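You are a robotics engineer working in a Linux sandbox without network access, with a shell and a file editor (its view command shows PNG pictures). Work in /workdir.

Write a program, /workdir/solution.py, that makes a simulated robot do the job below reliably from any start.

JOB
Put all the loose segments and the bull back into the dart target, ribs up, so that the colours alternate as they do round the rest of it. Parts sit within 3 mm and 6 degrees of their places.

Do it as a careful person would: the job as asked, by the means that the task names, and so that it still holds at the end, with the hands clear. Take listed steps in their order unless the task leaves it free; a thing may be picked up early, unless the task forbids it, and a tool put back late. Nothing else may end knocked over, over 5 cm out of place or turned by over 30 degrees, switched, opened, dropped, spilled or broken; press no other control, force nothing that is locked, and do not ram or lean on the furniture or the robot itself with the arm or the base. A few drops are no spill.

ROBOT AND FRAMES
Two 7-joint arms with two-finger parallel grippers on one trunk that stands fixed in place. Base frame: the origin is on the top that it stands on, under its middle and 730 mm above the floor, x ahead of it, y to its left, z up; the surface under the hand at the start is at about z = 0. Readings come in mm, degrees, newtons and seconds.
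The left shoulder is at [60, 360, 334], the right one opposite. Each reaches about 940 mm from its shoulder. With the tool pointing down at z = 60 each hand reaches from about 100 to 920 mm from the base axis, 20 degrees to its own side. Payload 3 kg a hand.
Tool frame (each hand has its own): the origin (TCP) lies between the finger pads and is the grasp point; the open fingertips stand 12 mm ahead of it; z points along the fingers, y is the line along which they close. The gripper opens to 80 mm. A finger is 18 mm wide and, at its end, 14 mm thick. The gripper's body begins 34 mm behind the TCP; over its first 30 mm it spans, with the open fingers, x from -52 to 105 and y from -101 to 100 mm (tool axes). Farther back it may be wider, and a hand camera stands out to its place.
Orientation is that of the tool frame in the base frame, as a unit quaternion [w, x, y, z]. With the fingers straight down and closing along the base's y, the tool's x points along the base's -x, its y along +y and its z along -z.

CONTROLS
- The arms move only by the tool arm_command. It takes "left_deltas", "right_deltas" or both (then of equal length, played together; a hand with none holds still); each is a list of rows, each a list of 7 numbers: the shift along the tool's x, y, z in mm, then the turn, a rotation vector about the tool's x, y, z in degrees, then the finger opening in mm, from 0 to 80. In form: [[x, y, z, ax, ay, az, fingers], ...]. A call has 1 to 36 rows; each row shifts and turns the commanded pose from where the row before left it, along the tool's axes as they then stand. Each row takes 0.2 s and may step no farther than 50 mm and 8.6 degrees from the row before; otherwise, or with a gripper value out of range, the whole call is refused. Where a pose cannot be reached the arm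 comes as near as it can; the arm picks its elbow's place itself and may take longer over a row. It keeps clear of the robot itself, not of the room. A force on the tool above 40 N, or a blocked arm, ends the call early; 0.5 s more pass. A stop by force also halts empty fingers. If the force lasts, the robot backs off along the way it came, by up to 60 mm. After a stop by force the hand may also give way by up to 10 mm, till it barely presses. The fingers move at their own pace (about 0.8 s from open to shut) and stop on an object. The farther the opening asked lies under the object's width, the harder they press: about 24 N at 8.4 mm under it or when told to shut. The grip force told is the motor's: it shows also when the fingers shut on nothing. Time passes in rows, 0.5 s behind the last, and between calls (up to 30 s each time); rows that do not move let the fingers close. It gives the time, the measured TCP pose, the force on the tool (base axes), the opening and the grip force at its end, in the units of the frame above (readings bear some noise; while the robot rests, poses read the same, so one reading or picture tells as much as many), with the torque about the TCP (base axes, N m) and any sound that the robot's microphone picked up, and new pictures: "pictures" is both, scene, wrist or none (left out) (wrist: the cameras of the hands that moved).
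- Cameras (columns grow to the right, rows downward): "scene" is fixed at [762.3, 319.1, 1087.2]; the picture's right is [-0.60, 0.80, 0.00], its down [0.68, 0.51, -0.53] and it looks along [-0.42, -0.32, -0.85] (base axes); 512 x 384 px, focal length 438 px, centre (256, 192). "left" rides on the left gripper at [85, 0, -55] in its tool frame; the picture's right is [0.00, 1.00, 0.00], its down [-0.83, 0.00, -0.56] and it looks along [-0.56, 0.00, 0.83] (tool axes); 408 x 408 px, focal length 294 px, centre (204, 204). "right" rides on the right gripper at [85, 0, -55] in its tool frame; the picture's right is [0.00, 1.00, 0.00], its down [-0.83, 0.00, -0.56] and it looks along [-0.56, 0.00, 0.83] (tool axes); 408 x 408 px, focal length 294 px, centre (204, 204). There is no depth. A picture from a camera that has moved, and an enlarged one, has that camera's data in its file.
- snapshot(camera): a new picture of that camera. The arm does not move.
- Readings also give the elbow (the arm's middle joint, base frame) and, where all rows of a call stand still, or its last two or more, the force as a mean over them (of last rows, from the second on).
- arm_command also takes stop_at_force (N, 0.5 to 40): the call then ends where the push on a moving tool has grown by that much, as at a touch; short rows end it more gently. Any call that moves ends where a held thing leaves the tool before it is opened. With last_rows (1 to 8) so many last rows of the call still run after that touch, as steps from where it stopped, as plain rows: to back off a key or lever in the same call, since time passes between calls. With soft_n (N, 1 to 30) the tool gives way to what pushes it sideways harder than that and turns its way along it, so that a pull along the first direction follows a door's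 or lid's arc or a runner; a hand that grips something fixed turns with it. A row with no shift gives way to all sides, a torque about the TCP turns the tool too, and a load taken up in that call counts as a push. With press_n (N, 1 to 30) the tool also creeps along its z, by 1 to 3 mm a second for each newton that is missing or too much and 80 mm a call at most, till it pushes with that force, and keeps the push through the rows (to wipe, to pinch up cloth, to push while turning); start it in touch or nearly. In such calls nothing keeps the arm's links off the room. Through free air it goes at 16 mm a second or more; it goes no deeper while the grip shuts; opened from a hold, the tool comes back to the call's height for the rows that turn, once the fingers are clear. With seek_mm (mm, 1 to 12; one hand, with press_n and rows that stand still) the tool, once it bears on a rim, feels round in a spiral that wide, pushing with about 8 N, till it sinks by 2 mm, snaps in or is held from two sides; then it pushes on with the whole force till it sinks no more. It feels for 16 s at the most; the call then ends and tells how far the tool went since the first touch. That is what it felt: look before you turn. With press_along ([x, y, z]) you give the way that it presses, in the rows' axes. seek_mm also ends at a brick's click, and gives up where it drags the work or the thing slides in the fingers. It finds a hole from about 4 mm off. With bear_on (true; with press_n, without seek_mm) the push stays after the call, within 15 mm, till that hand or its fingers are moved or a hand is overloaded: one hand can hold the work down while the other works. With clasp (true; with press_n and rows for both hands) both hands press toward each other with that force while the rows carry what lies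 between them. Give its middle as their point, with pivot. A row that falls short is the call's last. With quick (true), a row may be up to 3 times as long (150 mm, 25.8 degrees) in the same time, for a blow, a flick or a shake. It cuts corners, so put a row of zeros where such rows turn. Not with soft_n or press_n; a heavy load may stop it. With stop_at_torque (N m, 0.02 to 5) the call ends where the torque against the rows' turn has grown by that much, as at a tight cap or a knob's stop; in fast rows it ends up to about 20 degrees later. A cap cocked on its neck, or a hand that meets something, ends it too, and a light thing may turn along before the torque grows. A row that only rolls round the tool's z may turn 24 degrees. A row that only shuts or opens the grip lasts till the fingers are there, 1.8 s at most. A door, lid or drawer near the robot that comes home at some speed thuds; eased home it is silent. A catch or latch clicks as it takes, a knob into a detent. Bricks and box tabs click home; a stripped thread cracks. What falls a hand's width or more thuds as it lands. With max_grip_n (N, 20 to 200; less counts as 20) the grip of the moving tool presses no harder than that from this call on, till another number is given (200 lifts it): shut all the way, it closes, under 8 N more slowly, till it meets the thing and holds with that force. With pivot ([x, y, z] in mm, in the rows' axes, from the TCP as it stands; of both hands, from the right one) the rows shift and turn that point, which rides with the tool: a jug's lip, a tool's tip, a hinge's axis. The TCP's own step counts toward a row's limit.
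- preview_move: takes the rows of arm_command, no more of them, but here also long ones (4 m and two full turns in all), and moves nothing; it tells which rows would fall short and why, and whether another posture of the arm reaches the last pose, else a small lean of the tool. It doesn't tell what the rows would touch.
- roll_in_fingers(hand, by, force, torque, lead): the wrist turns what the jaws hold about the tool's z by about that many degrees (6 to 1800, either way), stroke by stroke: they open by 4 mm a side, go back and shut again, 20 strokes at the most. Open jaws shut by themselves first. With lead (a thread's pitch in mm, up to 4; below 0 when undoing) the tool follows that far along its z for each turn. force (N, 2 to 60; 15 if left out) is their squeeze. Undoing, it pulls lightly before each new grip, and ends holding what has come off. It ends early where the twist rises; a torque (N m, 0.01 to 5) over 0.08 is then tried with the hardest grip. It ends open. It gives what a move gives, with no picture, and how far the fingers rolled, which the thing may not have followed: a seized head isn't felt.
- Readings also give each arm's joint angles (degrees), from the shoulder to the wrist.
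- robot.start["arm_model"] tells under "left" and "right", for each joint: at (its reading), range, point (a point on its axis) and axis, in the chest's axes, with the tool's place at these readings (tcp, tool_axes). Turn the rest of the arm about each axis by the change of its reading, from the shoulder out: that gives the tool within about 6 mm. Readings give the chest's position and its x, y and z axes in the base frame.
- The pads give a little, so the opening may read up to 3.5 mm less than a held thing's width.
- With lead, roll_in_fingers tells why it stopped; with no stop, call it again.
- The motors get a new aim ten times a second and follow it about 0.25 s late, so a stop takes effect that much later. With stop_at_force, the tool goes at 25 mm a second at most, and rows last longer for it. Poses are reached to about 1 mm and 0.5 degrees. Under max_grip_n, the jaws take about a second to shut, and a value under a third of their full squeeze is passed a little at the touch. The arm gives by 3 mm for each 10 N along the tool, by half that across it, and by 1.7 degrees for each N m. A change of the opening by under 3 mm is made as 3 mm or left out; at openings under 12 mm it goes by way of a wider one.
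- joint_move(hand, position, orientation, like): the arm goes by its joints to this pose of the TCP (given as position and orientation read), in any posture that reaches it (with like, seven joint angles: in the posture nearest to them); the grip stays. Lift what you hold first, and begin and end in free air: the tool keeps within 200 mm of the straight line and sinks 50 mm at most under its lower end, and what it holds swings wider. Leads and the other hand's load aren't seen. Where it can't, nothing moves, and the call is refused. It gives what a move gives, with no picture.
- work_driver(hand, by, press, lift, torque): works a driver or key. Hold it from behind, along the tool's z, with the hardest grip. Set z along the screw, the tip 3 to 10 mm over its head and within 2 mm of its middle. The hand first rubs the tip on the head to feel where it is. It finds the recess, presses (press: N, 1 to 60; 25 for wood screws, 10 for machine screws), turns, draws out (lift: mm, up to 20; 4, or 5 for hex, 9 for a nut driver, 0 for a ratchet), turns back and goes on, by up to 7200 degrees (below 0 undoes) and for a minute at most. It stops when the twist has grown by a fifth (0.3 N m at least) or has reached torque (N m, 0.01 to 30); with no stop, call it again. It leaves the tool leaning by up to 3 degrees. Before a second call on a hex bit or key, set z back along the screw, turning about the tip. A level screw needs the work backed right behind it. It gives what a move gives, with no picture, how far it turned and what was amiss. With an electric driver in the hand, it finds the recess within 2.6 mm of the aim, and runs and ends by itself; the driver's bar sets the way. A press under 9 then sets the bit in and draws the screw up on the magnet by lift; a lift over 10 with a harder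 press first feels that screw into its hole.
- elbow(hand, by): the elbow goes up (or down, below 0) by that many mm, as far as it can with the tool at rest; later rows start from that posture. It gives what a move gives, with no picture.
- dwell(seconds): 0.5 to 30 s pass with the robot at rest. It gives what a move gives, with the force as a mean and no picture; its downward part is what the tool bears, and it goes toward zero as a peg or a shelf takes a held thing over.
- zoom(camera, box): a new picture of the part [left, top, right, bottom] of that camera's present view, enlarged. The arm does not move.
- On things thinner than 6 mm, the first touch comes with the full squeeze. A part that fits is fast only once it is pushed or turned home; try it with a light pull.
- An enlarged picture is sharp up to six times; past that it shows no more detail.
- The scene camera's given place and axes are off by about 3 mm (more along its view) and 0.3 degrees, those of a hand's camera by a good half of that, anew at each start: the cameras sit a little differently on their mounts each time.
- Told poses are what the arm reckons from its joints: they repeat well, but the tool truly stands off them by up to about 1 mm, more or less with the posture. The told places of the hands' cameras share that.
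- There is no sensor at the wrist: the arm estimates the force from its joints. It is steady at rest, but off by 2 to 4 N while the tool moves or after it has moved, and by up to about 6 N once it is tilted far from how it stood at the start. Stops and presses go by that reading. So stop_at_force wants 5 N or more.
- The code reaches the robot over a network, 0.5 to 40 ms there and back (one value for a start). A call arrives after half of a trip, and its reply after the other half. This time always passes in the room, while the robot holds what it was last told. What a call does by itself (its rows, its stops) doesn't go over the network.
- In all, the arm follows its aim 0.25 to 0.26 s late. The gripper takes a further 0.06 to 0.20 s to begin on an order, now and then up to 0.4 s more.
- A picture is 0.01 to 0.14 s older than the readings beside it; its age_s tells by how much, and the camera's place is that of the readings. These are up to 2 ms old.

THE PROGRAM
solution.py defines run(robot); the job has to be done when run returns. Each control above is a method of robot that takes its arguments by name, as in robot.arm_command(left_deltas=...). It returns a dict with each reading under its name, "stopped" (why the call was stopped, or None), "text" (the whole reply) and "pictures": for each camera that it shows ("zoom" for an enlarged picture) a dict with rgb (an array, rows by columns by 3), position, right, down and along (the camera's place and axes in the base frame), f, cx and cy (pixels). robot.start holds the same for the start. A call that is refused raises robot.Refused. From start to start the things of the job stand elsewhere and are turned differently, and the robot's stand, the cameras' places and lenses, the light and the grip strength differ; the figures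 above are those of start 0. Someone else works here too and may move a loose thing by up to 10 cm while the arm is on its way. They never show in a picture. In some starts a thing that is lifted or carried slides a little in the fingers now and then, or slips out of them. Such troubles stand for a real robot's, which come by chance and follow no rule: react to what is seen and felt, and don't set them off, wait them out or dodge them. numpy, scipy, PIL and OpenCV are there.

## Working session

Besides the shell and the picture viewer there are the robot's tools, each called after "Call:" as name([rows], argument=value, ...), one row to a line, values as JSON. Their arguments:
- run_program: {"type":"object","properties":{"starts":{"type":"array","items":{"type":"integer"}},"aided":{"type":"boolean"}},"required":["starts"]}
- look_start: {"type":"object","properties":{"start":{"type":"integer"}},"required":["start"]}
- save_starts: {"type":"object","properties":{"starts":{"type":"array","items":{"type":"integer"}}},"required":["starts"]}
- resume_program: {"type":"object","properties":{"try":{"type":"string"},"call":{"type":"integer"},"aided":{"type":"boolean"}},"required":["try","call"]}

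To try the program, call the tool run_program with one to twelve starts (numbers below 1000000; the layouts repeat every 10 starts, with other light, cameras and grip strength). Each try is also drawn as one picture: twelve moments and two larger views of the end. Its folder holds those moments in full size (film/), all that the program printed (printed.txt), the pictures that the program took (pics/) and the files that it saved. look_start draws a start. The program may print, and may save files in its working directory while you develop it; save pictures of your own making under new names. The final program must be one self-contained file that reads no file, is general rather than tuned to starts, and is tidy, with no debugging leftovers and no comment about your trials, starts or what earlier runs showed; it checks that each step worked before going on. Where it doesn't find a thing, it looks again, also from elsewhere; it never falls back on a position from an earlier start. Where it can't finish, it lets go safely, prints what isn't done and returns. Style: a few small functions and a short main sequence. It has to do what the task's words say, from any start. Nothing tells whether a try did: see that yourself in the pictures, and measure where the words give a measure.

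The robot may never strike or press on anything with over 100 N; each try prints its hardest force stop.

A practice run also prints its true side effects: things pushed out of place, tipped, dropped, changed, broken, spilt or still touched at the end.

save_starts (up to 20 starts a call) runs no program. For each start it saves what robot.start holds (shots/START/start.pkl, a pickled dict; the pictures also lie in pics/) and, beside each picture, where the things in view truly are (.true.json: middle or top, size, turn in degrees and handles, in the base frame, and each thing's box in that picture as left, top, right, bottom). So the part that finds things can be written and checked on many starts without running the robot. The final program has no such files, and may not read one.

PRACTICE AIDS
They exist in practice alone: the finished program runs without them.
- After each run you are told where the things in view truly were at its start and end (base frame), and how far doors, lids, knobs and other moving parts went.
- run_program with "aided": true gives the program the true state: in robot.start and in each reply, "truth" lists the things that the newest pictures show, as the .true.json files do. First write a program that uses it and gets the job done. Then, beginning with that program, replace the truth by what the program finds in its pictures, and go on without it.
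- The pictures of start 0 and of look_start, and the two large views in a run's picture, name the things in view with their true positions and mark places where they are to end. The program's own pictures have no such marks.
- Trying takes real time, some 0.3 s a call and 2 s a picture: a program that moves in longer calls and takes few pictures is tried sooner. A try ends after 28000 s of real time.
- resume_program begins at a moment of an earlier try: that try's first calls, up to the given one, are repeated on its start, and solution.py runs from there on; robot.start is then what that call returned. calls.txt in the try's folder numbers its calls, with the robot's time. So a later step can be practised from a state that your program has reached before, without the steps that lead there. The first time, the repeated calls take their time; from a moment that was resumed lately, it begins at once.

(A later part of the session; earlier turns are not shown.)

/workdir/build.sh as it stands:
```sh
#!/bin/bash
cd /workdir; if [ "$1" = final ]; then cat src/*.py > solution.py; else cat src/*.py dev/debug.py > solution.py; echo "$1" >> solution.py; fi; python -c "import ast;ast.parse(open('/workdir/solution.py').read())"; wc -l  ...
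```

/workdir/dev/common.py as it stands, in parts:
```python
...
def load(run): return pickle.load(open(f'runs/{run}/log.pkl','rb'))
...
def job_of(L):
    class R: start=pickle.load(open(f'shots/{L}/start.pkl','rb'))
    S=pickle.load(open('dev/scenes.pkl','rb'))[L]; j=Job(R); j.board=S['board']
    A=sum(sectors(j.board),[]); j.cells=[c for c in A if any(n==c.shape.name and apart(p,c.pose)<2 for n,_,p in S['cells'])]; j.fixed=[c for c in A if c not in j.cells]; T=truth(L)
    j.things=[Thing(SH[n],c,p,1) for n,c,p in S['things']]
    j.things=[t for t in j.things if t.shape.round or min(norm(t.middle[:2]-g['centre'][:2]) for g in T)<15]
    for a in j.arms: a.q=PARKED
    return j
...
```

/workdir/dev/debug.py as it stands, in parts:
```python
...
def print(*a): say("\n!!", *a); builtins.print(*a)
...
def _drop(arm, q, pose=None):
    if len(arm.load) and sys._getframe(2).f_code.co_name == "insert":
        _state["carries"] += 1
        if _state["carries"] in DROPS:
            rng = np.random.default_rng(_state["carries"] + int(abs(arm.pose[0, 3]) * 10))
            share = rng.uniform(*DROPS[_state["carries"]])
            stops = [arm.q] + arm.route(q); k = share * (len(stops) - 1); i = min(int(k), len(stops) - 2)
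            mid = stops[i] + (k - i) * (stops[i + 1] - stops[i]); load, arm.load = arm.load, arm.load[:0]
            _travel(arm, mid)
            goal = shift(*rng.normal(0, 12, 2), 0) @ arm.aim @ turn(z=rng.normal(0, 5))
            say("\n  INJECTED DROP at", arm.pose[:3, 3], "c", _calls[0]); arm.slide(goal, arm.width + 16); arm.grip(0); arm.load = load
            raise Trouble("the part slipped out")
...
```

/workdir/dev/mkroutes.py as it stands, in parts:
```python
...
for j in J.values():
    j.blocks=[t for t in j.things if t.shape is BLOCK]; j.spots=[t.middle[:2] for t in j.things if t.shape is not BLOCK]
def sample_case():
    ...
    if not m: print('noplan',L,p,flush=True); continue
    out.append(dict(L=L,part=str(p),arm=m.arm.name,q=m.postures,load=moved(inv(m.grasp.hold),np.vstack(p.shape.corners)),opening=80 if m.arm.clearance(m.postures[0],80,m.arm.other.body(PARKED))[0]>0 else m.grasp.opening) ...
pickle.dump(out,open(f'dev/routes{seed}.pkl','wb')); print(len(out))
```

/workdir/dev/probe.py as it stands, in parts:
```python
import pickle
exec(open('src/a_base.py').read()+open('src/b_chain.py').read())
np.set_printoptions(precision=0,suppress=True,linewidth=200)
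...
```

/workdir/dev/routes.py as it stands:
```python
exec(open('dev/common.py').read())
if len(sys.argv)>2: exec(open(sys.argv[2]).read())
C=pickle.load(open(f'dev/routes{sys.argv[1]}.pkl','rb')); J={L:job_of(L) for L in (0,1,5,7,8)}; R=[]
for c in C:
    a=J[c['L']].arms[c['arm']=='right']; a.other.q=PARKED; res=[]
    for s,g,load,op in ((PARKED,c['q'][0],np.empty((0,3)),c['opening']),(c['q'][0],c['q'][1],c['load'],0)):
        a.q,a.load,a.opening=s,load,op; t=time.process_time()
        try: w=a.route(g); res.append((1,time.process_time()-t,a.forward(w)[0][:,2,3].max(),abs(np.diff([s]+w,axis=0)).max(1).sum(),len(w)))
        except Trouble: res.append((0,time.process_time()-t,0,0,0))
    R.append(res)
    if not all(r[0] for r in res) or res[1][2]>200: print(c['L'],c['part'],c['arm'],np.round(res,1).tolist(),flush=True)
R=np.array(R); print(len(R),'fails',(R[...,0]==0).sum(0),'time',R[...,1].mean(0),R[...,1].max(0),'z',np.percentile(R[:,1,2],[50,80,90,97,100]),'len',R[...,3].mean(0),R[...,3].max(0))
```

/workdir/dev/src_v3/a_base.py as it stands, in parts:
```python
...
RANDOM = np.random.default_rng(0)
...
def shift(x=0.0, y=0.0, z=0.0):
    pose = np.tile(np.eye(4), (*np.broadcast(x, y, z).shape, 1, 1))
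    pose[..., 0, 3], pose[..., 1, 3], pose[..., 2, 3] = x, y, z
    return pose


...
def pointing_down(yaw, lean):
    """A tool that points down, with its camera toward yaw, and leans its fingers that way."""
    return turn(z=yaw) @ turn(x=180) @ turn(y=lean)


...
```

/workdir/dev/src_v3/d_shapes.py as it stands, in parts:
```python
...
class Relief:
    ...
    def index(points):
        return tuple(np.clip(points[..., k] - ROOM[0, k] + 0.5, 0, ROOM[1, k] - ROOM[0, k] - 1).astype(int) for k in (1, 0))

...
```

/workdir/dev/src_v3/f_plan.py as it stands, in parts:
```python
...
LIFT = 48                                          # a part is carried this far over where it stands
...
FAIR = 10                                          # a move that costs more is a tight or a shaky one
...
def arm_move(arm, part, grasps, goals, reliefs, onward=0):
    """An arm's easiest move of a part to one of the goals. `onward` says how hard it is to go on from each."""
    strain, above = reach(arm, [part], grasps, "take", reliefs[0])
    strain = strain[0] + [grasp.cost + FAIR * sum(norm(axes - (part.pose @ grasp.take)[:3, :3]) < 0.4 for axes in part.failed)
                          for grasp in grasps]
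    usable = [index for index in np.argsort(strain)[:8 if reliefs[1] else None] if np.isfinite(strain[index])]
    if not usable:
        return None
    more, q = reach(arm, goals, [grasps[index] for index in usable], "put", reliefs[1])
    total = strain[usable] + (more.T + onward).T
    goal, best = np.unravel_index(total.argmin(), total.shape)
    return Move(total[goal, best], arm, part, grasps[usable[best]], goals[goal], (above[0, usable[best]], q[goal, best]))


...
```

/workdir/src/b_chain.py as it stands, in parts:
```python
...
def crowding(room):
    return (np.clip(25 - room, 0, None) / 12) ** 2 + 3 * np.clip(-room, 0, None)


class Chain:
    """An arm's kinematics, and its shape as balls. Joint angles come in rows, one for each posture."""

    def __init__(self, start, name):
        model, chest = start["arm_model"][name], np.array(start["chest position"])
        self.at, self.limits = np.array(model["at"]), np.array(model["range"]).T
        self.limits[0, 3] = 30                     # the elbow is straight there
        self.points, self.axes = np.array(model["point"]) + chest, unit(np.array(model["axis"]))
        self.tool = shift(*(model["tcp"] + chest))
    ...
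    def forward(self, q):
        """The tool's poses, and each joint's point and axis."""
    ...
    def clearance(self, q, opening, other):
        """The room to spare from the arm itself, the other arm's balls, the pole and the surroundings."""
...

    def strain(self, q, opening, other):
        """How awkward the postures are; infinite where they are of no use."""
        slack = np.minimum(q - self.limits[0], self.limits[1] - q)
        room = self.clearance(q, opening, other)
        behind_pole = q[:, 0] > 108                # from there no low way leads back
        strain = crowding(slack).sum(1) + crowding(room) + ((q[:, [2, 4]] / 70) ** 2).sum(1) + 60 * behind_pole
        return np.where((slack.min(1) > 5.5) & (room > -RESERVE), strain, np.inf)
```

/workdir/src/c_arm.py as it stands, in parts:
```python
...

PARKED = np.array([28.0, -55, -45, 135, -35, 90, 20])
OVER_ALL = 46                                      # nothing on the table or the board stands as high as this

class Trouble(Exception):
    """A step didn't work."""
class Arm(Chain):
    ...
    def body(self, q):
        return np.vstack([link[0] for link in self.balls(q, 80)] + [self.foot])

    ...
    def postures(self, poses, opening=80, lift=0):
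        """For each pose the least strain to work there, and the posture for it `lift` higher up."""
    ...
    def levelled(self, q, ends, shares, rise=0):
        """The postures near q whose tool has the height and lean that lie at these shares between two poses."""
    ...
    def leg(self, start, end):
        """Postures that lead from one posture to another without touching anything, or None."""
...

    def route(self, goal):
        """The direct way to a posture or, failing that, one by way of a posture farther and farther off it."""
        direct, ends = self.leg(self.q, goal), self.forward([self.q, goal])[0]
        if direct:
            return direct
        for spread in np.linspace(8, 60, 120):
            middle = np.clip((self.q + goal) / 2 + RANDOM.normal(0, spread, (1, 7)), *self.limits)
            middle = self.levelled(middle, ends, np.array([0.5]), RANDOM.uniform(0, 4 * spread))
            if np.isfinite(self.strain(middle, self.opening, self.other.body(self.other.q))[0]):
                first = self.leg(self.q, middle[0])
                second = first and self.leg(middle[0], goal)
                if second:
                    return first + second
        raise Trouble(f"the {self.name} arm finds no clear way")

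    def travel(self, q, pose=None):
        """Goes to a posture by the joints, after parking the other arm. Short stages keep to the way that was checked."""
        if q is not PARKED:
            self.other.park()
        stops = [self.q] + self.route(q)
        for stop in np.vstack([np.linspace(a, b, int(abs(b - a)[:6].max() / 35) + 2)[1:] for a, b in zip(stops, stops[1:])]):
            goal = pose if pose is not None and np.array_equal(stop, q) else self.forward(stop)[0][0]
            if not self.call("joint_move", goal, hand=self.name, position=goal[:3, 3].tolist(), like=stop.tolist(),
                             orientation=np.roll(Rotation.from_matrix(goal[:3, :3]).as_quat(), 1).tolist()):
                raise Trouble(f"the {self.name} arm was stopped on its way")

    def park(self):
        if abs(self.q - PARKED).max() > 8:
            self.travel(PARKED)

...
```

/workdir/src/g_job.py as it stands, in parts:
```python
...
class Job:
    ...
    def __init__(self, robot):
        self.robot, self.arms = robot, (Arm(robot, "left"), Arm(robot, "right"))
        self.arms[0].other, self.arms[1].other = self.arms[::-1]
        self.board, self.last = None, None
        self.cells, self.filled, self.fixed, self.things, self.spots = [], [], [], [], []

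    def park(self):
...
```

```bash
cd /workdir && python - <<'E'
def sub(f,a,b):
    s=open(f).read(); assert s.count(a)==1,(f,a,s.count(a)); open(f,'w').write(s.replace(a,b))
sub('src/b_chain.py','''        behind_pole = q[:, 0] > 108                # from there no low way leads back
        strain = crowding(slack).sum(1) + crowding(room) + ((q[:, [2, 4]] / 70) ** 2).sum(1) + 60 * behind_pole
''','''        strain = crowding(slack).sum(1) + crowding(room) + ((q[:, [2, 4]] / 70) ** 2).sum(1) + 5 * behind(q)
''')
sub('src/b_chain.py','''class Chain:''','''def behind(q):
    """1 for the postures that are swung round behind the pole, which an arm gets past only when it's folded up."""
    return 1 * (q[..., 0] > 108)


class Chain:''')
sub('src/c_arm.py','''PARKED = np.array([28.0, -55, -45, 135, -35, 90, 20])
''','''PARKED, FOLDED = np.array([(28.0, -55, -45, 135, -35, 90, 20), (108, -50, 26, 149, -5, 120, 10)])
''')
s=open('src/c_arm.py').read()
a=s.index('    def route(self, goal):'); b=s.index('        for stop in np.vstack([np.linspace(a, b, int(abs(b - a)[:6]')
s=s[:a]+'''    def route(self, start, goal):
        """The direct way between two postures or, failing that, one by way of a posture farther and farther off it."""
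        direct, ends = self.leg(start, goal), self.forward([start, goal])[0]
        if direct:
            return direct
        for spread in np.linspace(8, 60, 200):
            middle = np.clip((start + goal) / 2 + RANDOM.normal(0, spread, (1, 7)), *self.limits)
            middle = self.levelled(middle, ends, np.array([0.5]), RANDOM.uniform(0, 4 * spread))
            if np.isfinite(self.strain(middle, self.opening, self.other.body(self.other.q))[0]):
                first = self.leg(start, middle[0])
                second = first and self.leg(middle[0], goal)
                if second:
                    return first + second
        raise Trouble(f"the {self.name} arm finds no clear way")

    def travel(self, q, pose=None):
        """Goes to a posture by the joints, after parking the other arm. Short stages keep to the way that was checked."""
        if q is not PARKED:
            self.other.park()
        stops = [self.q]
        for goal in {0: [], 1: [PARKED, FOLDED], -1: [FOLDED, PARKED]}[behind(q) - behind(self.q)] + [q]:
            stops += self.route(stops[-1], goal)
'''+s[b:]
open('src/c_arm.py','w').write(s)
sub('src/f_plan.py','''    total = strain[usable] + (more.T + onward).T
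''','''    total = strain[usable] + (more.T + onward).T + 6 * FAIR * (behind(q) != behind(above[0, usable]))
''')
sub('src/g_job.py','''        self.cells, self.filled, self.fixed, self.things, self.spots = [], [], [], [], []
''','''        self.cells, self.filled, self.fixed, self.things = [], [], [], []
        self.spots = [np.array([70, side * 175]) for side in (1, -1)]      # between the pole and the arms' feet
''')
sub('dev/routes.py','w=a.route(g);','w=whole(a,g);')
sub('dev/routes.py','for c in C:','''def whole(a,q):
    stops=[a.q]
    for goal in {0: [], 1: [PARKED, FOLDED], -1: [FOLDED, PARKED]}[behind(q) - behind(a.q)] + [q]: stops+=a.route(stops[-1],goal)
    return stops[1:]
for c in C:''')
sub('dev/debug.py','arm.route(q)','arm.route(arm.q, q)')
sub('dev/mkroutes.py','j.spots=[t.middle','j.spots+=[t.middle')
sub('dev/mkroutes.py',"out.append(dict(","out.append(dict(goal=str(m.goal),cost=m.cost,")
sub('dev/routes.py',"print(c['L'],c['part'],c['arm'],","print(c['L'],c['part'],c['arm'],c.get('goal','')[-9:],round(c.get('cost',0)),c['q'][0].round(),c['q'][1].round(),")
sub('dev/routes.py',"res[1][2]>200","res[1][2]>130")
E
export OMP_NUM_THREADS=1 OPENBLAS_NUM_THREADS=1; (python dev/mkroutes.py 3 & python dev/mkroutes.py 4; wait) 2>&1 | tail -20;  (python dev/routes.py 3 > /tmp/r1 & python dev/routes.py 4 > /tmp/r2; wait); cat /tmp/r1 /tmp/r2
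```

```text
26
25
5 yellow wide segment at -15, -220 right 461, -186 16 [ 75.   8.  53. 165. -22.  62.   3.] [ 26.  36.  -1. 108.  -3.  86.  -3.] [[0.0, 5.3, 0.0, 0.0, 0.0], [0.0, 2.9, 0.0, 0.0, 0.0]]
5 green bull ring at -34, -210 right 461, -186 9 [ 77.  13.  47. 161. -20.  62.   8.] [ 26.  36.  -1. 109.  -3.  84.  -3.] [[1.0, 4.0, 378.5, 167.9, 2.0], [0.0, 3.1, 0.0, 0.0, 0.0]]
5 red long ring segment at -17, -202 right 461, -186 12 [ 74.  10.  50. 163. -23.  63.   4.] [ 26.  35.  -1. 110.  -4.  85.  -3.] [[1.0, 5.5, 385.2, 148.7, 2.0], [0.0, 3.1, 0.0, 0.0, 0.0]]
5 black wide segment at -20, -204 right 461, -186 17 [ 91.  17.  43. 159. -34.  67.   5.] [ 21.  42.   1. 101.   3.  91.   3.] [[0.0, 5.1, 0.0, 0.0, 0.0], [0.0, 2.9, 0.0, 0.0, 0.0]]
0 green bull ring at -54, 203 left t 533, 66 9 [ 83.   8.  49. 164. -23.  54.   2.] [31. 49.  0. 84.  1. 89.  1.] [[0.0, 5.3, 0.0, 0.0, 0.0], [0.0, 2.9, 0.0, 0.0, 0.0]]
5 yellow wide segment at -22, -216 right 461, -186 28 [ 15. -24. 130. 158.   1.  67. -21.] [ 30.  43.  -2. 100.  -8.  98.  -7.] [[0.0, 5.7, 0.0, 0.0, 0.0], [0.0, 2.5, 0.0, 0.0, 0.0]]
5 black narrow segment at -18, -227 right 461, -186 32 [ 12. -25. 131. 157.   7.  70. -22.] [29. 44. -2. 99. -6. 99. -6.] [[0.0, 4.8, 0.0, 0.0, 0.0], [0.0, 2.0, 0.0, 0.0, 0.0]]
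5 yellow wide segment at -23, -209 right 461, -186 20 [ 87.  13.  45. 162. -32.  62.   5.] [ 19.  38.   1. 107.   5.  85.   5.] [[1.0, 2.5, 281.5, 199.0, 2.0], [0.0, 2.0, 0.0, 0.0, 0.0]]
5 black wide segment at -25, -208 right 461, -186 11 [ 79.  14.  46. 161. -25.  62.   7.] [ 26.  37.  -1. 109.  -3.  84.  -3.] [[1.0, 2.9, 394.1, 161.6, 3.0], [0.0, 2.0, 0.0, 0.0, 0.0]]
5 black wide segment at -18, -219 right 461, -186 14 [ 60.   8.  54. 166.  -9.  52.   8.] [ 26.  34.  -1. 112.  -3.  76.  -3.] [[0.0, 3.7, 0.0, 0.0, 0.0], [0.0, 2.6, 0.0, 0.0, 0.0]]
5 yellow narrow segment at -26, -207 right 461, -186 11 [ 80.  11.  47. 164. -27.  57.   4.] [ 26.  35.  -1. 111.  -3.  80.  -3.] [[1.0, 2.9, 367.4, 200.4, 2.0], [0.0, 1.7, 0.0, 0.0, 0.0]]
7 black wide segment at -49, -156 right t 442, 84 14 [ 96.   9.  40. 164. -56.  56.  -6.] [ 51.  59.  -1.  67.  -3. 100.  -5.] [[0.0, 3.3, 0.0, 0.0, 0.0], [0.0, 1.6, 0.0, 0.0, 0.0]]
5 yellow narrow segment at -19, -222 right 461, -186 21 [ 78.  10.  50. 164. -26.  64.   2.] [ 22.  36.   0. 109.   2.  86.   2.] [[1.0, 2.4, 323.9, 158.7, 2.0], [0.0, 2.3, 0.0, 0.0, 0.0]]
5 yellow wide segment at -27, -223 right 461, -186 14 [ 79.   7.  51. 167. -23.  52.   3.] [ 26.  34.  -1. 112.  -3.  76.  -3.] [[1.0, 2.7, 348.4, 173.0, 2.0], [0.0, 2.3, 0.0, 0.0, 0.0]]
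5 yellow wide segment at -19, -216 right 461, -186 17 [ 67.  14.  50. 161. -14.  66.   9.] [ 20.  38.   1. 106.   5.  90.   5.] [[1.0, 2.4, 410.6, 208.2, 2.0], [0.0, 1.8, 0.0, 0.0, 0.0]]
5 black wide segment at -16, -220 right 461, -186 19 [ 74.  10.  51. 165. -21.  57.   5.] [ 21.  36.   1. 110.   4.  80.   4.] [[1.0, 2.2, 382.8, 164.4, 2.0], [0.0, 2.5, 0.0, 0.0, 0.0]]
5 red short ring segment at -17, -217 right 461, -186 25 [ 80.  12.  49. 162. -26.  67.   4.] [ 28.  38.  -2. 106.  -6.  90.  -5.] [[1.0, 4.1, 440.4, 186.1, 3.0], [0.0, 3.0, 0.0, 0.0, 0.0]]
5 red long ring segment at -19, -218 right 461, -186 16 [ 76.   8.  52. 164. -23.  63.   3.] [ 24.  36.  -0. 108.  -1.  86.  -1.] [[1.0, 4.6, 346.2, 185.4, 2.0], [0.0, 3.1, 0.0, 0.0, 0.0]]
5 red long ring segment at -21, -217 right 461, -186 11 [ 82.  14.  45. 162. -27.  62.   7.] [ 26.  38.  -1. 106.  -3.  85.  -3.] [[0.0, 3.6, 0.0, 0.0, 0.0], [0.0, 2.2, 0.0, 0.0, 0.0]]
5 black narrow segment at -5, -221 right 461, -186 11 [ 67.   8.  52. 166. -18.  54.   5.] [ 26.  34.  -1. 112.  -3.  76.  -3.] [[0.0, 3.4, 0.0, 0.0, 0.0], [0.0, 1.9, 0.0, 0.0, 0.0]]
5 green long ring segment at -21, -210 right 461, -186 16 [ 66.  10.  51. 165. -16.  56.   6.] [ 20.  34.   1. 114.   5.  79.   4.] [[0.0, 3.1, 0.0, 0.0, 0.0], [0.0, 3.1, 0.0, 0.0, 0.0]]
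5 green bull ring at -24, -218 right 461, -186 10 [ 68.  14.  48. 162. -15.  60.  11.] [ 20.  37.   1. 109.   4.  84.   4.] [[0.0, 4.9, 0.0, 0.0, 0.0], [0.0, 3.1, 0.0, 0.0, 0.0]]
5 black wide segment at -14, -214 right 461, -186 11 [ 61.   8.  54. 166. -12.  52.   6.] [ 26.  33.  -1. 114.  -3.  75.  -3.] [[0.0, 3.4, 0.0, 0.0, 0.0], [0.0, 2.6, 0.0, 0.0, 0.0]]
7 black narrow segment at -35, -199 right t 442, 84 17 [103.  12.  43. 161. -38.  59.   0.] [ 71.  51.  -9.  85. -27.  79. -36.] [[1.0, 3.4, 429.4, 199.2, 2.0], [0.0, 1.4, 0.0, 0.0, 0.0]]
25 fails [12 24] time [3.65 2.35] [5.74 3.11] z [ 0.    0.    0.   27.32 97.56] len [91.12  3.99] [208.21  99.65]
5 yellow wide segment at -28, -214 right 461, -186 11 [ 77.   9.  51. 163. -20.  63.   4.] [ 26.  35.  -1. 109.  -3.  85.  -3.] [[0.0, 4.0, 0.0, 0.0, 0.0], [0.0, 3.5, 0.0, 0.0, 0.0]]
5 green long ring segment at -23, -219 right 461, -186 12 [ 75.  11.  49. 164. -20.  56.   6.] [ 26.  36.  -1. 110.  -3.  80.  -3.] [[1.0, 3.9, 375.5, 170.3, 2.0], [0.0, 2.3, 0.0, 0.0, 0.0]]
5 green long ring segment at -16, -217 right 461, -186 13 [ 77.  18.  46. 158. -22.  71.   9.] [ 26.  41.  -1. 101.  -3.  95.  -3.] [[1.0, 4.2, 386.1, 150.1, 2.0], [0.0, 2.4, 0.0, 0.0, 0.0]]
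8 yellow narrow segment at -40, 209 left  289, 208 20 [ 98.  21.  41. 154. -32.  78.   7.] [ 38.  25.  -1. 134.  -4.  83.  -2.] [[0.0, 3.8, 0.0, 0.0, 0.0], [0.0, 1.9, 0.0, 0.0, 0.0]]
5 black wide segment at -15, -218 right 461, -186 13 [ 78.  14.  48. 161. -23.  68.   7.] [ 25.  38.  -1. 105.  -2.  90.  -2.] [[1.0, 4.6, 285.0, 170.2, 2.0], [0.0, 1.6, 0.0, 0.0, 0.0]]
5 black wide segment at -17, -215 right 461, -186 11 [ 77.  13.  48. 161. -23.  67.   6.] [ 26.  38.  -1. 106.  -3.  90.  -3.] [[0.0, 3.1, 0.0, 0.0, 0.0], [0.0, 2.1, 0.0, 0.0, 0.0]]
5 red bull plug at -19, -216 right 461, -186 9 [ 68.  10.  52. 163. -15.  62.   6.] [ 25.  35.  -0. 109.  -2.  85.  -2.] [[0.0, 4.0, 0.0, 0.0, 0.0], [0.0, 2.3, 0.0, 0.0, 0.0]]
5 black narrow segment at -11, -206 right 461, -186 28 [ 90.  15.  44. 160. -37.  67.   3.] [ 29.  41.  -2. 102.  -6.  91.  -5.] [[1.0, 2.6, 376.5, 187.9, 2.0], [0.0, 2.1, 0.0, 0.0, 0.0]]
5 red bull plug at -22, -210 right 461, -186 9 [ 67.   9.  53. 163. -13.  63.   5.] [ 27.  34.  -1. 110.  -5.  85.  -5.] [[0.0, 5.1, 0.0, 0.0, 0.0], [0.0, 3.3, 0.0, 0.0, 0.0]]
5 red short ring segment at -23, -212 right 461, -186 11 [ 83.  14.  45. 162. -28.  62.   6.] [ 14.  37.   3. 109.  12.  82.  11.] [[0.0, 5.4, 0.0, 0.0, 0.0], [0.0, 3.3, 0.0, 0.0, 0.0]]
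5 green short ring segment at -21, -209 right 461, -186 11 [ 72.   6.  52. 167. -21.  52.   2.] [ 26.  32.  -1. 115.  -3.  74.  -3.] [[1.0, 4.3, 363.2, 193.6, 2.0], [0.0, 3.1, 0.0, 0.0, 0.0]]
0 green long ring segment at -36, 190 left  434, 195 14 [ 58.   5.  57. 167.  -4.  48.   6.] [ 26.  25.  -1. 127.  -3.  66.  -3.] [[0.0, 5.4, 0.0, 0.0, 0.0], [0.0, 3.3, 0.0, 0.0, 0.0]]
5 red short ring segment at -15, -231 left 461, -186 33 [ 100.   30.   -6.  119. -117.    8.  -79.] [  60.   38.   -7.  118.   -6.   -5. -166.] [[0.0, 7.6, 0.0, 0.0, 0.0], [1.0, 3.4, 238.4, 166.2, 2.0]]
7 green long ring segment at -53, -152 right t 442, 84 14 [102.  12.  38. 163. -64.  60.  -5.] [ 53.  63.  -2.  60.  -5. 106.  -8.] [[1.0, 5.0, 292.4, 208.9, 2.0], [0.0, 2.3, 0.0, 0.0, 0.0]]
5 black wide segment at -14, -219 right 461, -186 13 [ 80.  14.  45. 161. -25.  62.   8.] [ 26.  39.  -1. 105.  -3.  86.  -3.] [[1.0, 3.1, 357.5, 187.1, 2.0], [0.0, 2.6, 0.0, 0.0, 0.0]]
5 black narrow segment at -14, -229 left 461, -186 30 [ 100.   30.  -10.  120. -114.    3.  -33.] [ 63.  60.  -5.  62. -14.  83. -33.] [[0.0, 5.7, 0.0, 0.0, 0.0], [1.0, 0.3, 82.5, 147.8, 3.0]]
7 green long ring segment at -14, -231 right t 442, 84 23 [ 78.  16.  47. 160. -21.  70.   9.] [ 70.  54. -10.  80. -30.  91. -35.] [[1.0, 3.1, 314.3, 194.6, 2.0], [0.0, 2.7, 0.0, 0.0, 0.0]]
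5 green bull ring at -26, -217 right 461, -186 10 [ 72.  14.  48. 162. -17.  61.   9.] [ 20.  37.   1. 108.   4.  85.   4.] [[1.0, 3.4, 334.4, 178.6, 2.0], [0.0, 2.0, 0.0, 0.0, 0.0]]
5 black wide segment at -19, -216 right 461, -186 17 [ 66.  14.  48. 163. -15.  60.   8.] [ 19.  37.   1. 109.   5.  84.   5.] [[0.0, 4.0, 0.0, 0.0, 0.0], [0.0, 1.9, 0.0, 0.0, 0.0]]
8 black wide segment at -30, 198 left  414, 204 11 [ 68.   6.  53. 167. -18.  52.   3.] [ 26.  25.  -1. 129.  -3.  68.  -3.] [[1.0, 1.4, 343.9, 169.5, 2.0], [0.0, 1.8, 0.0, 0.0, 0.0]]
5 green long ring segment at -13, -207 right 461, -186 11 [ 63.   7.  54. 167. -16.  52.   4.] [ 26.  32.  -1. 116.  -3.  74.  -3.] [[0.0, 3.5, 0.0, 0.0, 0.0], [0.0, 2.5, 0.0, 0.0, 0.0]]
5 black wide segment at -16, -218 right 461, -186 13 [ 77.   7.  51. 167. -24.  52.   2.] [ 26.  34.  -1. 111.  -3.  76.  -3.] [[0.0, 4.0, 0.0, 0.0, 0.0], [0.0, 2.5, 0.0, 0.0, 0.0]]
1 yellow narrow segment at 1, 173 left  465, 199 19 [ 82.  11.  47. 162. -36.  67.   1.] [ 12.  37.   3. 108.  12.  88.  11.] [[1.0, 2.0, 390.7, 159.0, 2.0], [0.0, 3.2, 0.0, 0.0, 0.0]]
8 green long ring segment at -11, -218 right  289, 208 15 [ 86.  14.  45. 161. -30.  62.   6.] [ 54.  66.   7.  56.  20. 101.  31.] [[1.0, 3.1, 407.0, 160.2, 2.0], [0.0, 2.2, 0.0, 0.0, 0.0]]
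5 yellow narrow segment at -31, -211 right 461, -186 11 [ 73.  13.  48. 163. -20.  61.   9.] [ 26.  35.  -1. 112.  -3.  83.  -3.] [[1.0, 2.8, 268.6, 164.2, 2.0], [0.0, 2.1, 0.0, 0.0, 0.0]]
26 fails [12 23] time [3.81 2.34] [7.62 3.5 ] z [  0.     0.    41.24 141.31 238.41] len [90.92 15.71] [208.92 166.21]
```

```bash
cd /workdir && python - <<'E'
def sub(f,a,b):
    s=open(f).read(); assert s.count(a)==1,(f,a,s.count(a)); open(f,'w').write(s.replace(a,b))
sub('src/b_chain.py',' + 5 * behind(q)\n',' + 5 * self.behind(q)\n')
sub('src/b_chain.py','''def behind(q):
    """1 for the postures that are swung round behind the pole, which an arm gets past only when it's folded up."""
    return 1 * (q[..., 0] > 108)


''','')
sub('src/b_chain.py','''    def strain(self, q''','''    def behind(self, q):
        """1 for the postures with the wrist behind the gap beside the pole, which it gets through only high up."""
        x, y, _ = self.forward(q.reshape(-1, 7))[1][:, 4].T
        return 1 * ((x < 0) & (abs(y) < abs(self.shoulder[1]))).reshape(q.shape[:-1])

    def strain(self, q''')
sub('src/c_arm.py','[behind(q) - behind(self.q)]','[self.behind(q) - self.behind(self.q)]')
sub('src/f_plan.py','(behind(q) != behind(above[0, usable]))','(arm.behind(q) != arm.behind(above[0, usable]))')
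sub('dev/routes.py','behind(q) - behind(a.q)','a.behind(q) - a.behind(a.q)')
E
export OMP_NUM_THREADS=1 OPENBLAS_NUM_THREADS=1; (python dev/mkroutes.py 3 & python dev/mkroutes.py 4; wait) 2>&1 | tail -20;  (python dev/routes.py 3 > /tmp/r1 & python dev/routes.py 4 > /tmp/r2; wait); cat /tmp/r1 /tmp/r2
```

```text
25
25
5 yellow wide segment at -15, -220 right 461, -186 80 [134.   5.  -3. 165. -14.  60.  -4.] [ 26.  36.  -1. 108.  -3.  86.  -3.] [[1.0, 0.0, 425.2, 139.9, 3.0], [1.0, 0.0, 425.2, 230.6, 4.0]]
5 red long ring segment at -17, -202 right 461, -186 77 [131.   6.  -3. 163. -14.  60.  -3.] [ 26.  35.  -1. 110.  -4.  85.  -3.] [[1.0, 0.0, 425.2, 139.9, 3.0], [1.0, 0.0, 425.2, 230.0, 4.0]]
8 red long ring segment at -22, 154 right  414, 204 22 [  99.   23.   -2.  132.   79.   27. -105.] [  57.   55.    1.   68.    2.   83. -175.] [[1.0, 0.0, 73.7, 125.4, 1.0], [1.0, 0.5, 171.4, 116.1, 2.0]]
5 black wide segment at -20, -204 right 461, -186 82 [144.  12.  -5. 160. -22.  61.  -5.] [ 21.  42.   1. 101.   3.  91.   3.] [[1.0, 0.0, 425.2, 141.5, 3.0], [1.0, 0.0, 425.2, 238.2, 5.0]]
0 green bull ring at -54, 203 right 398, -192 70 [153.  40. -46. 125.   4.  24. -96.] [ 22.  13.   2. 142.   8.  51.   9.] [[1.0, 0.0, 425.4, 224.3, 5.0], [1.0, 0.0, 425.4, 291.8, 6.0]]
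5 yellow wide segment at -22, -216 right 461, -186 89 [141.  14.  -4. 158. -17.  70.  -5.] [ 30.  43.  -2. 100.  -8.  98.  -7.] [[1.0, 0.0, 425.2, 144.2, 3.0], [1.0, 0.0, 425.2, 241.9, 4.0]]
5 black narrow segment at -18, -227 right 461, -186 93 [137.  15.  -3. 157. -12.  71.  -5.] [29. 44. -2. 99. -6. 99. -6.] [[1.0, 0.0, 425.2, 145.1, 3.0], [1.0, 0.0, 425.2, 243.6, 5.0]]
5 black wide segment at -25, -208 right 461, -186 75 [132.   9.  -3. 162. -12.  58.  -3.] [ 26.  37.  -1. 109.  -3.  84.  -3.] [[1.0, 0.0, 425.2, 142.0, 3.0], [1.0, 0.0, 425.2, 234.0, 4.0]]
5 black wide segment at -18, -219 left 461, -186 22 [ 93.  28.  -0. 124. -99.  12. -43.] [  55.   38.   -2.  118.   -2.   -6. -176.] [[0.0, 4.1, 0.0, 0.0, 0.0], [1.0, 0.1, 101.5, 154.2, 3.0]]
7 black wide segment at -49, -156 left t 442, 84 77 [151.  36. -44. 126.  22.  38. -69.] [ 35.  22.   1. 132.   2.  40.   4.] [[1.0, 0.0, 425.3, 213.1, 5.0], [1.0, 0.0, 425.3, 290.0, 6.0]]
5 yellow narrow segment at -19, -222 right 461, -186 86 [140.  13.  -5. 158. -19.  69.  -3.] [ 24.  44.  -0.  97.  -0. 101.  -0.] [[1.0, 0.0, 425.2, 143.0, 3.0], [1.0, 0.0, 425.2, 242.2, 5.0]]
5 yellow wide segment at -27, -223 right 461, -186 78 [137.   4.  -3. 167. -15.  50.  -4.] [ 26.  34.  -1. 112.  -3.  76.  -3.] [[1.0, 0.0, 425.2, 149.6, 3.0], [1.0, 0.0, 425.2, 238.7, 4.0]]
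5 black wide segment at -16, -220 right 461, -186 82 [139.  13.  -4. 159. -16.  70.  -4.] [ 25.  44.  -1.  98.  -2. 100.  -2.] [[1.0, 0.0, 425.2, 143.4, 3.0], [1.0, 0.0, 425.2, 242.0, 5.0]]
5 red short ring segment at -17, -217 right 461, -186 87 [140.  15.  -4. 158. -16.  70.  -6.] [30. 43. -2. 99. -7. 99. -7.] [[1.0, 0.0, 425.2, 144.6, 3.0], [1.0, 0.0, 425.2, 242.9, 4.0]]
5 red long ring segment at -19, -218 right 461, -186 77 [139.  14.  -4. 157. -15.  70.  -3.] [ 26.  44.  -1.  98.  -4. 100.  -3.] [[1.0, 0.0, 425.2, 144.3, 3.0], [1.0, 0.0, 425.2, 243.3, 5.0]]
5 red long ring segment at -21, -217 right 461, -186 75 [136.   9.  -3. 162. -14.  58.  -3.] [ 26.  38.  -1. 106.  -3.  85.  -3.] [[1.0, 0.0, 425.2, 142.1, 3.0], [1.0, 0.0, 425.2, 235.6, 4.0]]
5 black narrow segment at -5, -221 right 461, -186 75 [125.   5.  -2. 167.  -9.  52.  -2.] [ 26.  34.  -1. 112.  -3.  76.  -3.] [[1.0, 0.0, 425.2, 148.1, 3.0], [1.0, 0.0, 425.2, 236.9, 4.0]]
5 green long ring segment at -21, -210 left 461, -186 28 [ 47.  39.  47. 124. 122.  16.  10.] [ 74.  63. -13.  64. -33.  86. -48.] [[1.0, 2.9, 254.1, 156.8, 2.0], [1.0, 2.5, 157.8, 275.8, 10.0]]
5 green bull ring at -24, -218 right 461, -186 75 [122.   9.  -0. 162.  -1.  59.  -0.] [ 20.  37.   1. 109.   4.  84.   4.] [[1.0, 0.0, 425.2, 141.3, 3.0], [1.0, 0.0, 425.2, 233.4, 4.0]]
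5 black wide segment at -14, -214 right 461, -186 75 [119.   4.  -1. 167.  -3.  51.  -1.] [ 26.  33.  -1. 114.  -3.  75.  -3.] [[1.0, 0.0, 425.2, 148.9, 3.0], [1.0, 0.0, 425.2, 237.0, 4.0]]
7 black narrow segment at -35, -199 right t 442, 84 82 [103.  12.  43. 161. -38.  59.   0.] [ 71.  51.  -9.  85. -27.  79. -36.] [[1.0, 0.0, 425.3, 141.9, 3.0], [1.0, 0.0, 425.3, 247.5, 5.0]]
25 fails [1 0] time [0.41 0.19] [4.11 2.47] z [425.15 425.15 425.23 425.35 425.44] len [139.83 215.36] [224.26 291.8 ]
5 green long ring segment at -23, -219 right 461, -186 77 [131.  15.  -2. 156.  -8.  71.  -2.] [ 26.  44.  -1.  98.  -4. 100.  -3.] [[1.0, 0.0, 425.2, 145.0, 3.0], [1.0, 0.0, 425.2, 244.1, 5.0]]
8 yellow narrow segment at -40, 209 left  289, 208 84 [149.  15.  -5. 155. -19.  71.  -5.] [ 38.  25.  -1. 134.  -4.  83.  -2.] [[1.0, 0.0, 425.5, 145.3, 3.0], [1.0, 0.0, 425.5, 225.7, 4.0]]
5 black wide segment at -15, -218 right 461, -186 77 [133.   9.  -3. 162. -12.  64.  -3.] [ 25.  38.  -1. 105.  -2.  90.  -2.] [[1.0, 0.0, 425.2, 138.5, 3.0], [1.0, 0.0, 425.2, 231.6, 4.0]]
5 black wide segment at -17, -215 right 461, -186 75 [134.  14.  -3. 157. -12.  70.  -3.] [ 26.  44.  -1.  99.  -4. 100.  -3.] [[1.0, 0.0, 425.2, 144.3, 3.0], [1.0, 0.0, 425.2, 242.8, 5.0]]
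5 black narrow segment at -11, -206 right 461, -186 92 [144.  10.  -6. 161. -26.  61.  -7.] [ 29.  41.  -2. 102.  -6.  91.  -5.] [[1.0, 0.0, 425.2, 140.0, 3.0], [1.0, 0.0, 425.2, 236.0, 5.0]]
5 red bull plug at -22, -210 right 461, -186 74 [124.   5.  -1. 163.  -5.  62.  -2.] [ 27.  34.  -1. 110.  -5.  85.  -5.] [[1.0, 0.0, 425.2, 138.2, 3.0], [1.0, 0.0, 425.2, 227.7, 4.0]]
5 red short ring segment at -23, -212 right 461, -186 75 [137.   9.  -4. 162. -16.  58.  -4.] [ 14.  37.   3. 109.  12.  82.  11.] [[1.0, 0.0, 425.2, 142.4, 3.0], [1.0, 0.0, 425.2, 234.5, 4.0]]
5 green short ring segment at -21, -209 left 461, -186 31 [101.  29.  -8. 124. -95.   5. -16.] [53. 50.  0. 79.  1. 65.  3.] [[0.0, 3.7, 0.0, 0.0, 0.0], [0.0, 2.2, 0.0, 0.0, 0.0]]
0 green long ring segment at -36, 190 left  434, 195 79 [117.   3.   1. 167.   3.  48.   1.] [ 26.  25.  -1. 127.  -3.  66.  -3.] [[1.0, 0.0, 425.3, 151.6, 3.0], [1.0, 0.0, 425.3, 232.0, 4.0]]
5 red short ring segment at -15, -231 left 461, -186 33 [ 100.   30.   -6.  119. -117.    8.  -79.] [  60.   38.   -7.  118.   -6.   -5. -166.] [[0.0, 6.3, 0.0, 0.0, 0.0], [0.0, 3.3, 0.0, 0.0, 0.0]]
5 black wide segment at -14, -219 right 461, -186 77 [133.  10.  -3. 162. -13.  58.  -3.] [ 26.  39.  -1. 105.  -3.  86.  -3.] [[1.0, 0.0, 425.2, 142.2, 3.0], [1.0, 0.0, 425.2, 236.4, 4.0]]
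7 green long ring segment at -14, -231 left t 442, 84 28 [ 104.   30.  -14.  124.  -81.    1. -130.] [ 36.  22.   0. 130.   0.  43.   0.] [[0.0, 7.1, 0.0, 0.0, 0.0], [0.0, 3.9, 0.0, 0.0, 0.0]]
5 green bull ring at -26, -217 right 461, -186 74 [126.   9.  -1. 162.  -4.  59.  -1.] [ 20.  37.   1. 108.   4.  85.   4.] [[1.0, 0.0, 425.2, 141.0, 3.0], [1.0, 0.0, 425.2, 233.2, 4.0]]
5 black wide segment at -16, -218 right 461, -186 77 [137.  14.  -3. 158. -14.  70.  -3.] [ 26.  44.  -1.  98.  -3. 100.  -2.] [[1.0, 0.0, 425.2, 144.1, 3.0], [1.0, 0.0, 425.2, 243.1, 5.0]]
8 green long ring segment at -11, -218 right  289, 208 80 [140.  10.  -4. 162. -18.  58.  -4.] [ 54.  66.   7.  56.  20. 101.  31.] [[1.0, 0.0, 425.3, 142.4, 3.0], [1.0, 0.0, 425.3, 266.1, 5.0]]
25 fails [3 3] time [0.98 0.54] [7.14 3.91] z [112.67 425.15 425.26 425.37 425.45] len [135.51 159.19] [320.61 266.08]
```

```bash
cd /workdir && cat > dev/t.py <<'E'
exec(open('dev/common.py').read())
np.set_printoptions(precision=0)
j=job_of(5); l,r=j.arms
xs=np.arange(-20,141,20); print('     ',xs)
for name,a,leans,beh in (('left top',l,(0,13,26,-13,-21),0),('right behind',r,(30,42,54),1),('right front',r,(0,13,26,-13,-21),0),('left any',l,(30,42,54),0)):
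    print(name)
    for y in range(-130,-241,-20):
        row=[]
        for x in xs:
            s,q=a.postures(np.array([shift(x,y,27)@pointing_down(yaw,lean) for yaw in range(0,360,15) for lean in leans]),35,LIFT)
            row.append(((s<25)&(a.behind(q)==beh)).sum())
        print(y,np.array(row))
E
python dev/t.py
```

```text
      [-20   0  20  40  60  80 100 120 140]
left top
-130 [ 0  0  1  6 14 32 43 70 90]
-150 [ 0  0  0  0  5 37 63 78 93]
-170 [ 0  0  0  4 12 22 39 50 62]
-190 [ 0  0  2  4  9 16 21 23 37]
-210 [ 0  0  0  2  6  9 10 13 19]
-230 [ 0  0  0  0  0  0  0  5 10]
right behind
-130 [2 0 0 0 0 0 0 0 0]
-150 [0 0 0 0 0 0 0 0 0]
-170 [0 0 0 0 0 0 0 0 0]
-190 [5 1 0 0 0 0 0 0 0]
-210 [4 1 1 1 0 0 0 0 0]
-230 [1 0 0 0 0 0 0 0 0]
right front
-130 [0 0 0 0 0 0 2 3 6]
-150 [0 0 0 0 0 0 0 0 0]
-170 [0 0 0 0 0 0 0 0 0]
-190 [5 0 0 0 0 0 0 0 9]
-210 [0 0 0 0 0 0 0 0 0]
-230 [0 0 0 0 0 0 0 0 0]
left any
-130 [ 0  0  3  4  7  9 14 20 27]
-150 [ 0  0  0  1  5  6 14 20 27]
-170 [ 0  0  0  1  8 10 16 19 23]
-190 [ 0  0  1  5  8 10 13 18 19]
-210 [ 0  0  1  1  1  5 10 12 16]
-230 [0 0 0 0 0 0 3 4 9]
```

```bash
cd /workdir && cat > dev/t.py <<'E'
exec(open('dev/common.py').read())
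np.set_printoptions(precision=0)
rng=np.random.default_rng(int(sys.argv[1]))
C=sum([pickle.load(open(f'dev/routes{s}.pkl','rb')) for s in (1,2,3,4)],[])
j=job_of(5); a=j.arms[1]; a.opening=80
C=[c for c in C if c['arm']=='right' and a.behind(c['q'][0])]
B=[c['q'][0] for c in C][::4]; F=[c['q'][1] for c in C][::12]+[PARKED]; print(len(B),len(F))
other=a.other.body(PARKED); base={tuple(b):min(0,a.clearance([b],80,other)[0]-1) for b in B+F}
def straight(p,q):
    qs=np.linspace(p,q,20); return a.clearance(qs,80,other)[:-1].min()-base[tuple(q)]
def score(v,u):
    r=np.array([straight(v,b) for b in B]); f=np.array([straight(u,b) for b in F]); m=a.clearance(np.linspace(v,u,12),80,other).min(); z=a.forward(np.linspace(v,u,5))[0][:,2,3].max()
    return np.minimum(r,3).mean()+np.minimum(f,8).mean()+min(m,12)-.3*np.minimum(a.strain(np.array([v,u]),80,other),100).sum()-z/25,(r,f,m,z)
best=np.array([[108,-50,26,149,-5,120,10.],[70,-50,0,149,-5,110,10.]]); s,r=score(*best)
t0=time.time(); one=sys.argv[2]=='1'
while time.time()-t0<300:
    v=np.clip(best+rng.normal(0,rng.choice([2,5,12]),(rng.integers(1,3),7))*(rng.random(7)<.5),*a.limits).round()
    if one: v[1]=v[0]
    t,q=score(*v)
    if t>s or one and (best[0]!=best[1]).any(): best,s,r=v,t,q
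print(best,s,r,a.forward(best)[0][:,:3,3],a.forward(best)[1][:,4],a.clearance(best,80,other))
E
export OMP_NUM_THREADS=1 OPENBLAS_NUM_THREADS=1; python dev/t.py 1 1 & python dev/t.py 2 2; wait
```

```text
13 6
[[127. -53.  44. 164.  23.  80.  19.]
 [ 89. -48.  14. 168.  18.  88. -47.]] 11.104221575136554 (array([ 3., 13.,  7., 20.,  6., 27., 19.,  1.,  4.,  6., 20.,  7., 11.]), array([13., 19., 21., 12., 15., 29.]), np.float64(13.301033481743815), np.float64(259.0527314346257)) [[-168. -301.  252.]
 [ -16. -191.  258.]] [[-173. -360.  470.]
 [   5. -170.  481.]] [29. 29.]
13 6
[[143. -77.  -6. 167.  -6.  95. -41.]
 [143. -77.  -6. 167.  -6.  95. -41.]] 4.881666350631198 (array([  9.,   4.,  10.,  21.,  11.,  19.,  21., -30.,   9.,  10.,  18.,  11.,  14.]), array([ 8., 19., 21.,  8., 13., 23.]), np.float64(22.66210126686545), np.float64(352.65943476803517)) [[ -54. -239.  353.]
 [ -54. -239.  353.]] [[   1. -282.  567.]
 [   1. -282.  567.]] [23. 23.]
```

```bash
cd /workdir && python - <<'E'
def sub(f,a,b):
    s=open(f).read(); assert s.count(a)==1,(f,a,s.count(a)); open(f,'w').write(s.replace(a,b))
sub('src/c_arm.py','''        for goal in {0: [], 1: [PARKED, FOLDED], -1: [FOLDED, PARKED]}[self.behind(q) - self.behind(self.q)] + [q]:
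''','''        for goal in [q] if self.behind(q) == self.behind(self.q) else [FOLDED, q]:
''')
sub('src/b_chain.py','''        """1 for the postures with the wrist behind the gap beside the pole, which it gets through only high up."""''','''        """Whether the wrist is behind the gap beside the pole, which it gets through only with the arm folded up."""''')
sub('src/b_chain.py','return 1 * ((x < 0)','return ((x < 0)')
sub('src/b_chain.py',' + 5 * self.behind(q)\n','\n')
sub('src/g_job.py','''        self.cells, self.filled, self.fixed, self.things = [], [], [], []
        self.spots = [np.array([70, side * 175]) for side in (1, -1)]      # between the pole and the arms' feet
''','''        self.cells, self.filled, self.fixed, self.things, self.spots = [], [], [], [], []
''')
sub('dev/routes.py','{0: [], 1: [PARKED, FOLDED], -1: [FOLDED, PARKED]}[a.behind(q) - a.behind(a.q)] + [q]','[q] if a.behind(q)==a.behind(a.q) else [FOLDED,q]')
sub('dev/routes.py',"res[1][2]>130","res[1][2]>420")
E
export OMP_NUM_THREADS=1 OPENBLAS_NUM_THREADS=1; ( (python dev/routes.py 3; python dev/routes.py 1) > /tmp/r1 & (python dev/routes.py 4; python dev/routes.py 2) > /tmp/r2; wait); cat /tmp/r1 /tmp/r2
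```

```text
5 black wide segment at -18, -219 left 461, -186 22 [ 93.  28.  -0. 124. -99.  12. -43.] [  55.   38.   -2.  118.   -2.   -6. -176.] [[0.0, 3.7, 0.0, 0.0, 0.0], [1.0, 0.4, 113.5, 164.3, 3.0]]
25 fails [1 0] time [0.33 1.13] [3.73 3.08] z [401.53 401.53 401.64 403.88 409.36] len [140.08 195.36] [236.55 277.6 ]
59 fails [0 0] time [0.05 0.33] [1.98 2.24] z [ 85.   401.53 401.53 401.62 405.97] len [115.35 127.29] [256.05 390.26]
5 black wide segment at -17, -215 right 461, -186 75 [134.  14.  -3. 157. -12.  70.  -3.] [ 26.  44.  -1.  99.  -4. 100.  -3.] [[1.0, 0.0, 401.5, 144.3, 2.0], [1.0, 2.1, 431.7, 271.3, 3.0]]
5 green short ring segment at -21, -209 left 461, -186 31 [101.  29.  -8. 124. -95.   5. -16.] [53. 50.  0. 79.  1. 65.  3.] [[0.0, 4.9, 0.0, 0.0, 0.0], [0.0, 2.7, 0.0, 0.0, 0.0]]
5 red short ring segment at -15, -231 left 461, -186 33 [ 100.   30.   -6.  119. -117.    8.  -79.] [  60.   38.   -7.  118.   -6.   -5. -166.] [[0.0, 5.4, 0.0, 0.0, 0.0], [0.0, 2.3, 0.0, 0.0, 0.0]]
5 black narrow segment at -14, -229 left 461, -186 30 [ 100.   30.  -10.  120. -114.    3.  -33.] [ 63.  60.  -5.  62. -14.  83. -33.] [[0.0, 4.9, 0.0, 0.0, 0.0], [1.0, 0.6, 143.1, 139.5, 4.0]]
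7 green long ring segment at -14, -231 left t 442, 84 28 [ 104.   30.  -14.  124.  -81.    1. -130.] [ 36.  22.   0. 130.   0.  43.   0.] [[0.0, 5.3, 0.0, 0.0, 0.0], [0.0, 2.5, 0.0, 0.0, 0.0]]
25 fails [4 3] time [1.08 0.94] [5.45 2.71] z [153.93 401.53 401.73 410.14 431.73] len [120.31 155.55] [225.04 350.86]
49 fails [0 0] time [0.01 0.35] [0.02 1.99] z [ 79.01 401.53 401.53 401.75 407.39] len [112.09 124.63] [186.92 299.8 ]
```

```bash
cd /workdir; ls; ls src dev; wc -l src/*; cat build.sh
```

```text
build.sh
dev
lib0.py
lib1.py
mont.py
montage.py
pics
runs
shots
solution.py
src
start0
dev:
bias.py
bias2.py
boardfit.py
boardfit2.py
coarse.py
common.py
crops.py
debug.py
digest.py
finals.py
footfit.py
held.pkl
heldtest.py
inspects.pkl
kin.py
loc.py
locshow.py
loctest.py
mkheld.py
mkroutes.py
overlay.py
pads.py
pads2.py
plan.py
pockets.py
pole.py
pole2.py
probe.py
r2.py
reach.py
reach2.py
routes.py
routes1.pkl
routes2.pkl
routes3.pkl
routes4.pkl
scenes.pkl
scenes.py
shape.py
show.py
src_v1
src_v2
src_v3
survey.py
t.py
tight.py

src:
a_base.py
b_chain.py
c_arm.py
d_shapes.py
e_vision.py
f_plan.py
g_job.py
   83 src/a_base.py
  122 src/b_chain.py
  190 src/c_arm.py
  193 src/d_shapes.py
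  354 src/e_vision.py
  159 src/f_plan.py
  288 src/g_job.py
 1389 total
#!/bin/bash
cd /workdir; if [ "$1" = final ]; then cat src/*.py > solution.py; else cat src/*.py dev/debug.py > solution.py; echo "$1" >> solution.py; fi; python -c "import ast;ast.parse(open('/workdir/solution.py').read())"; wc -l solution.py
```

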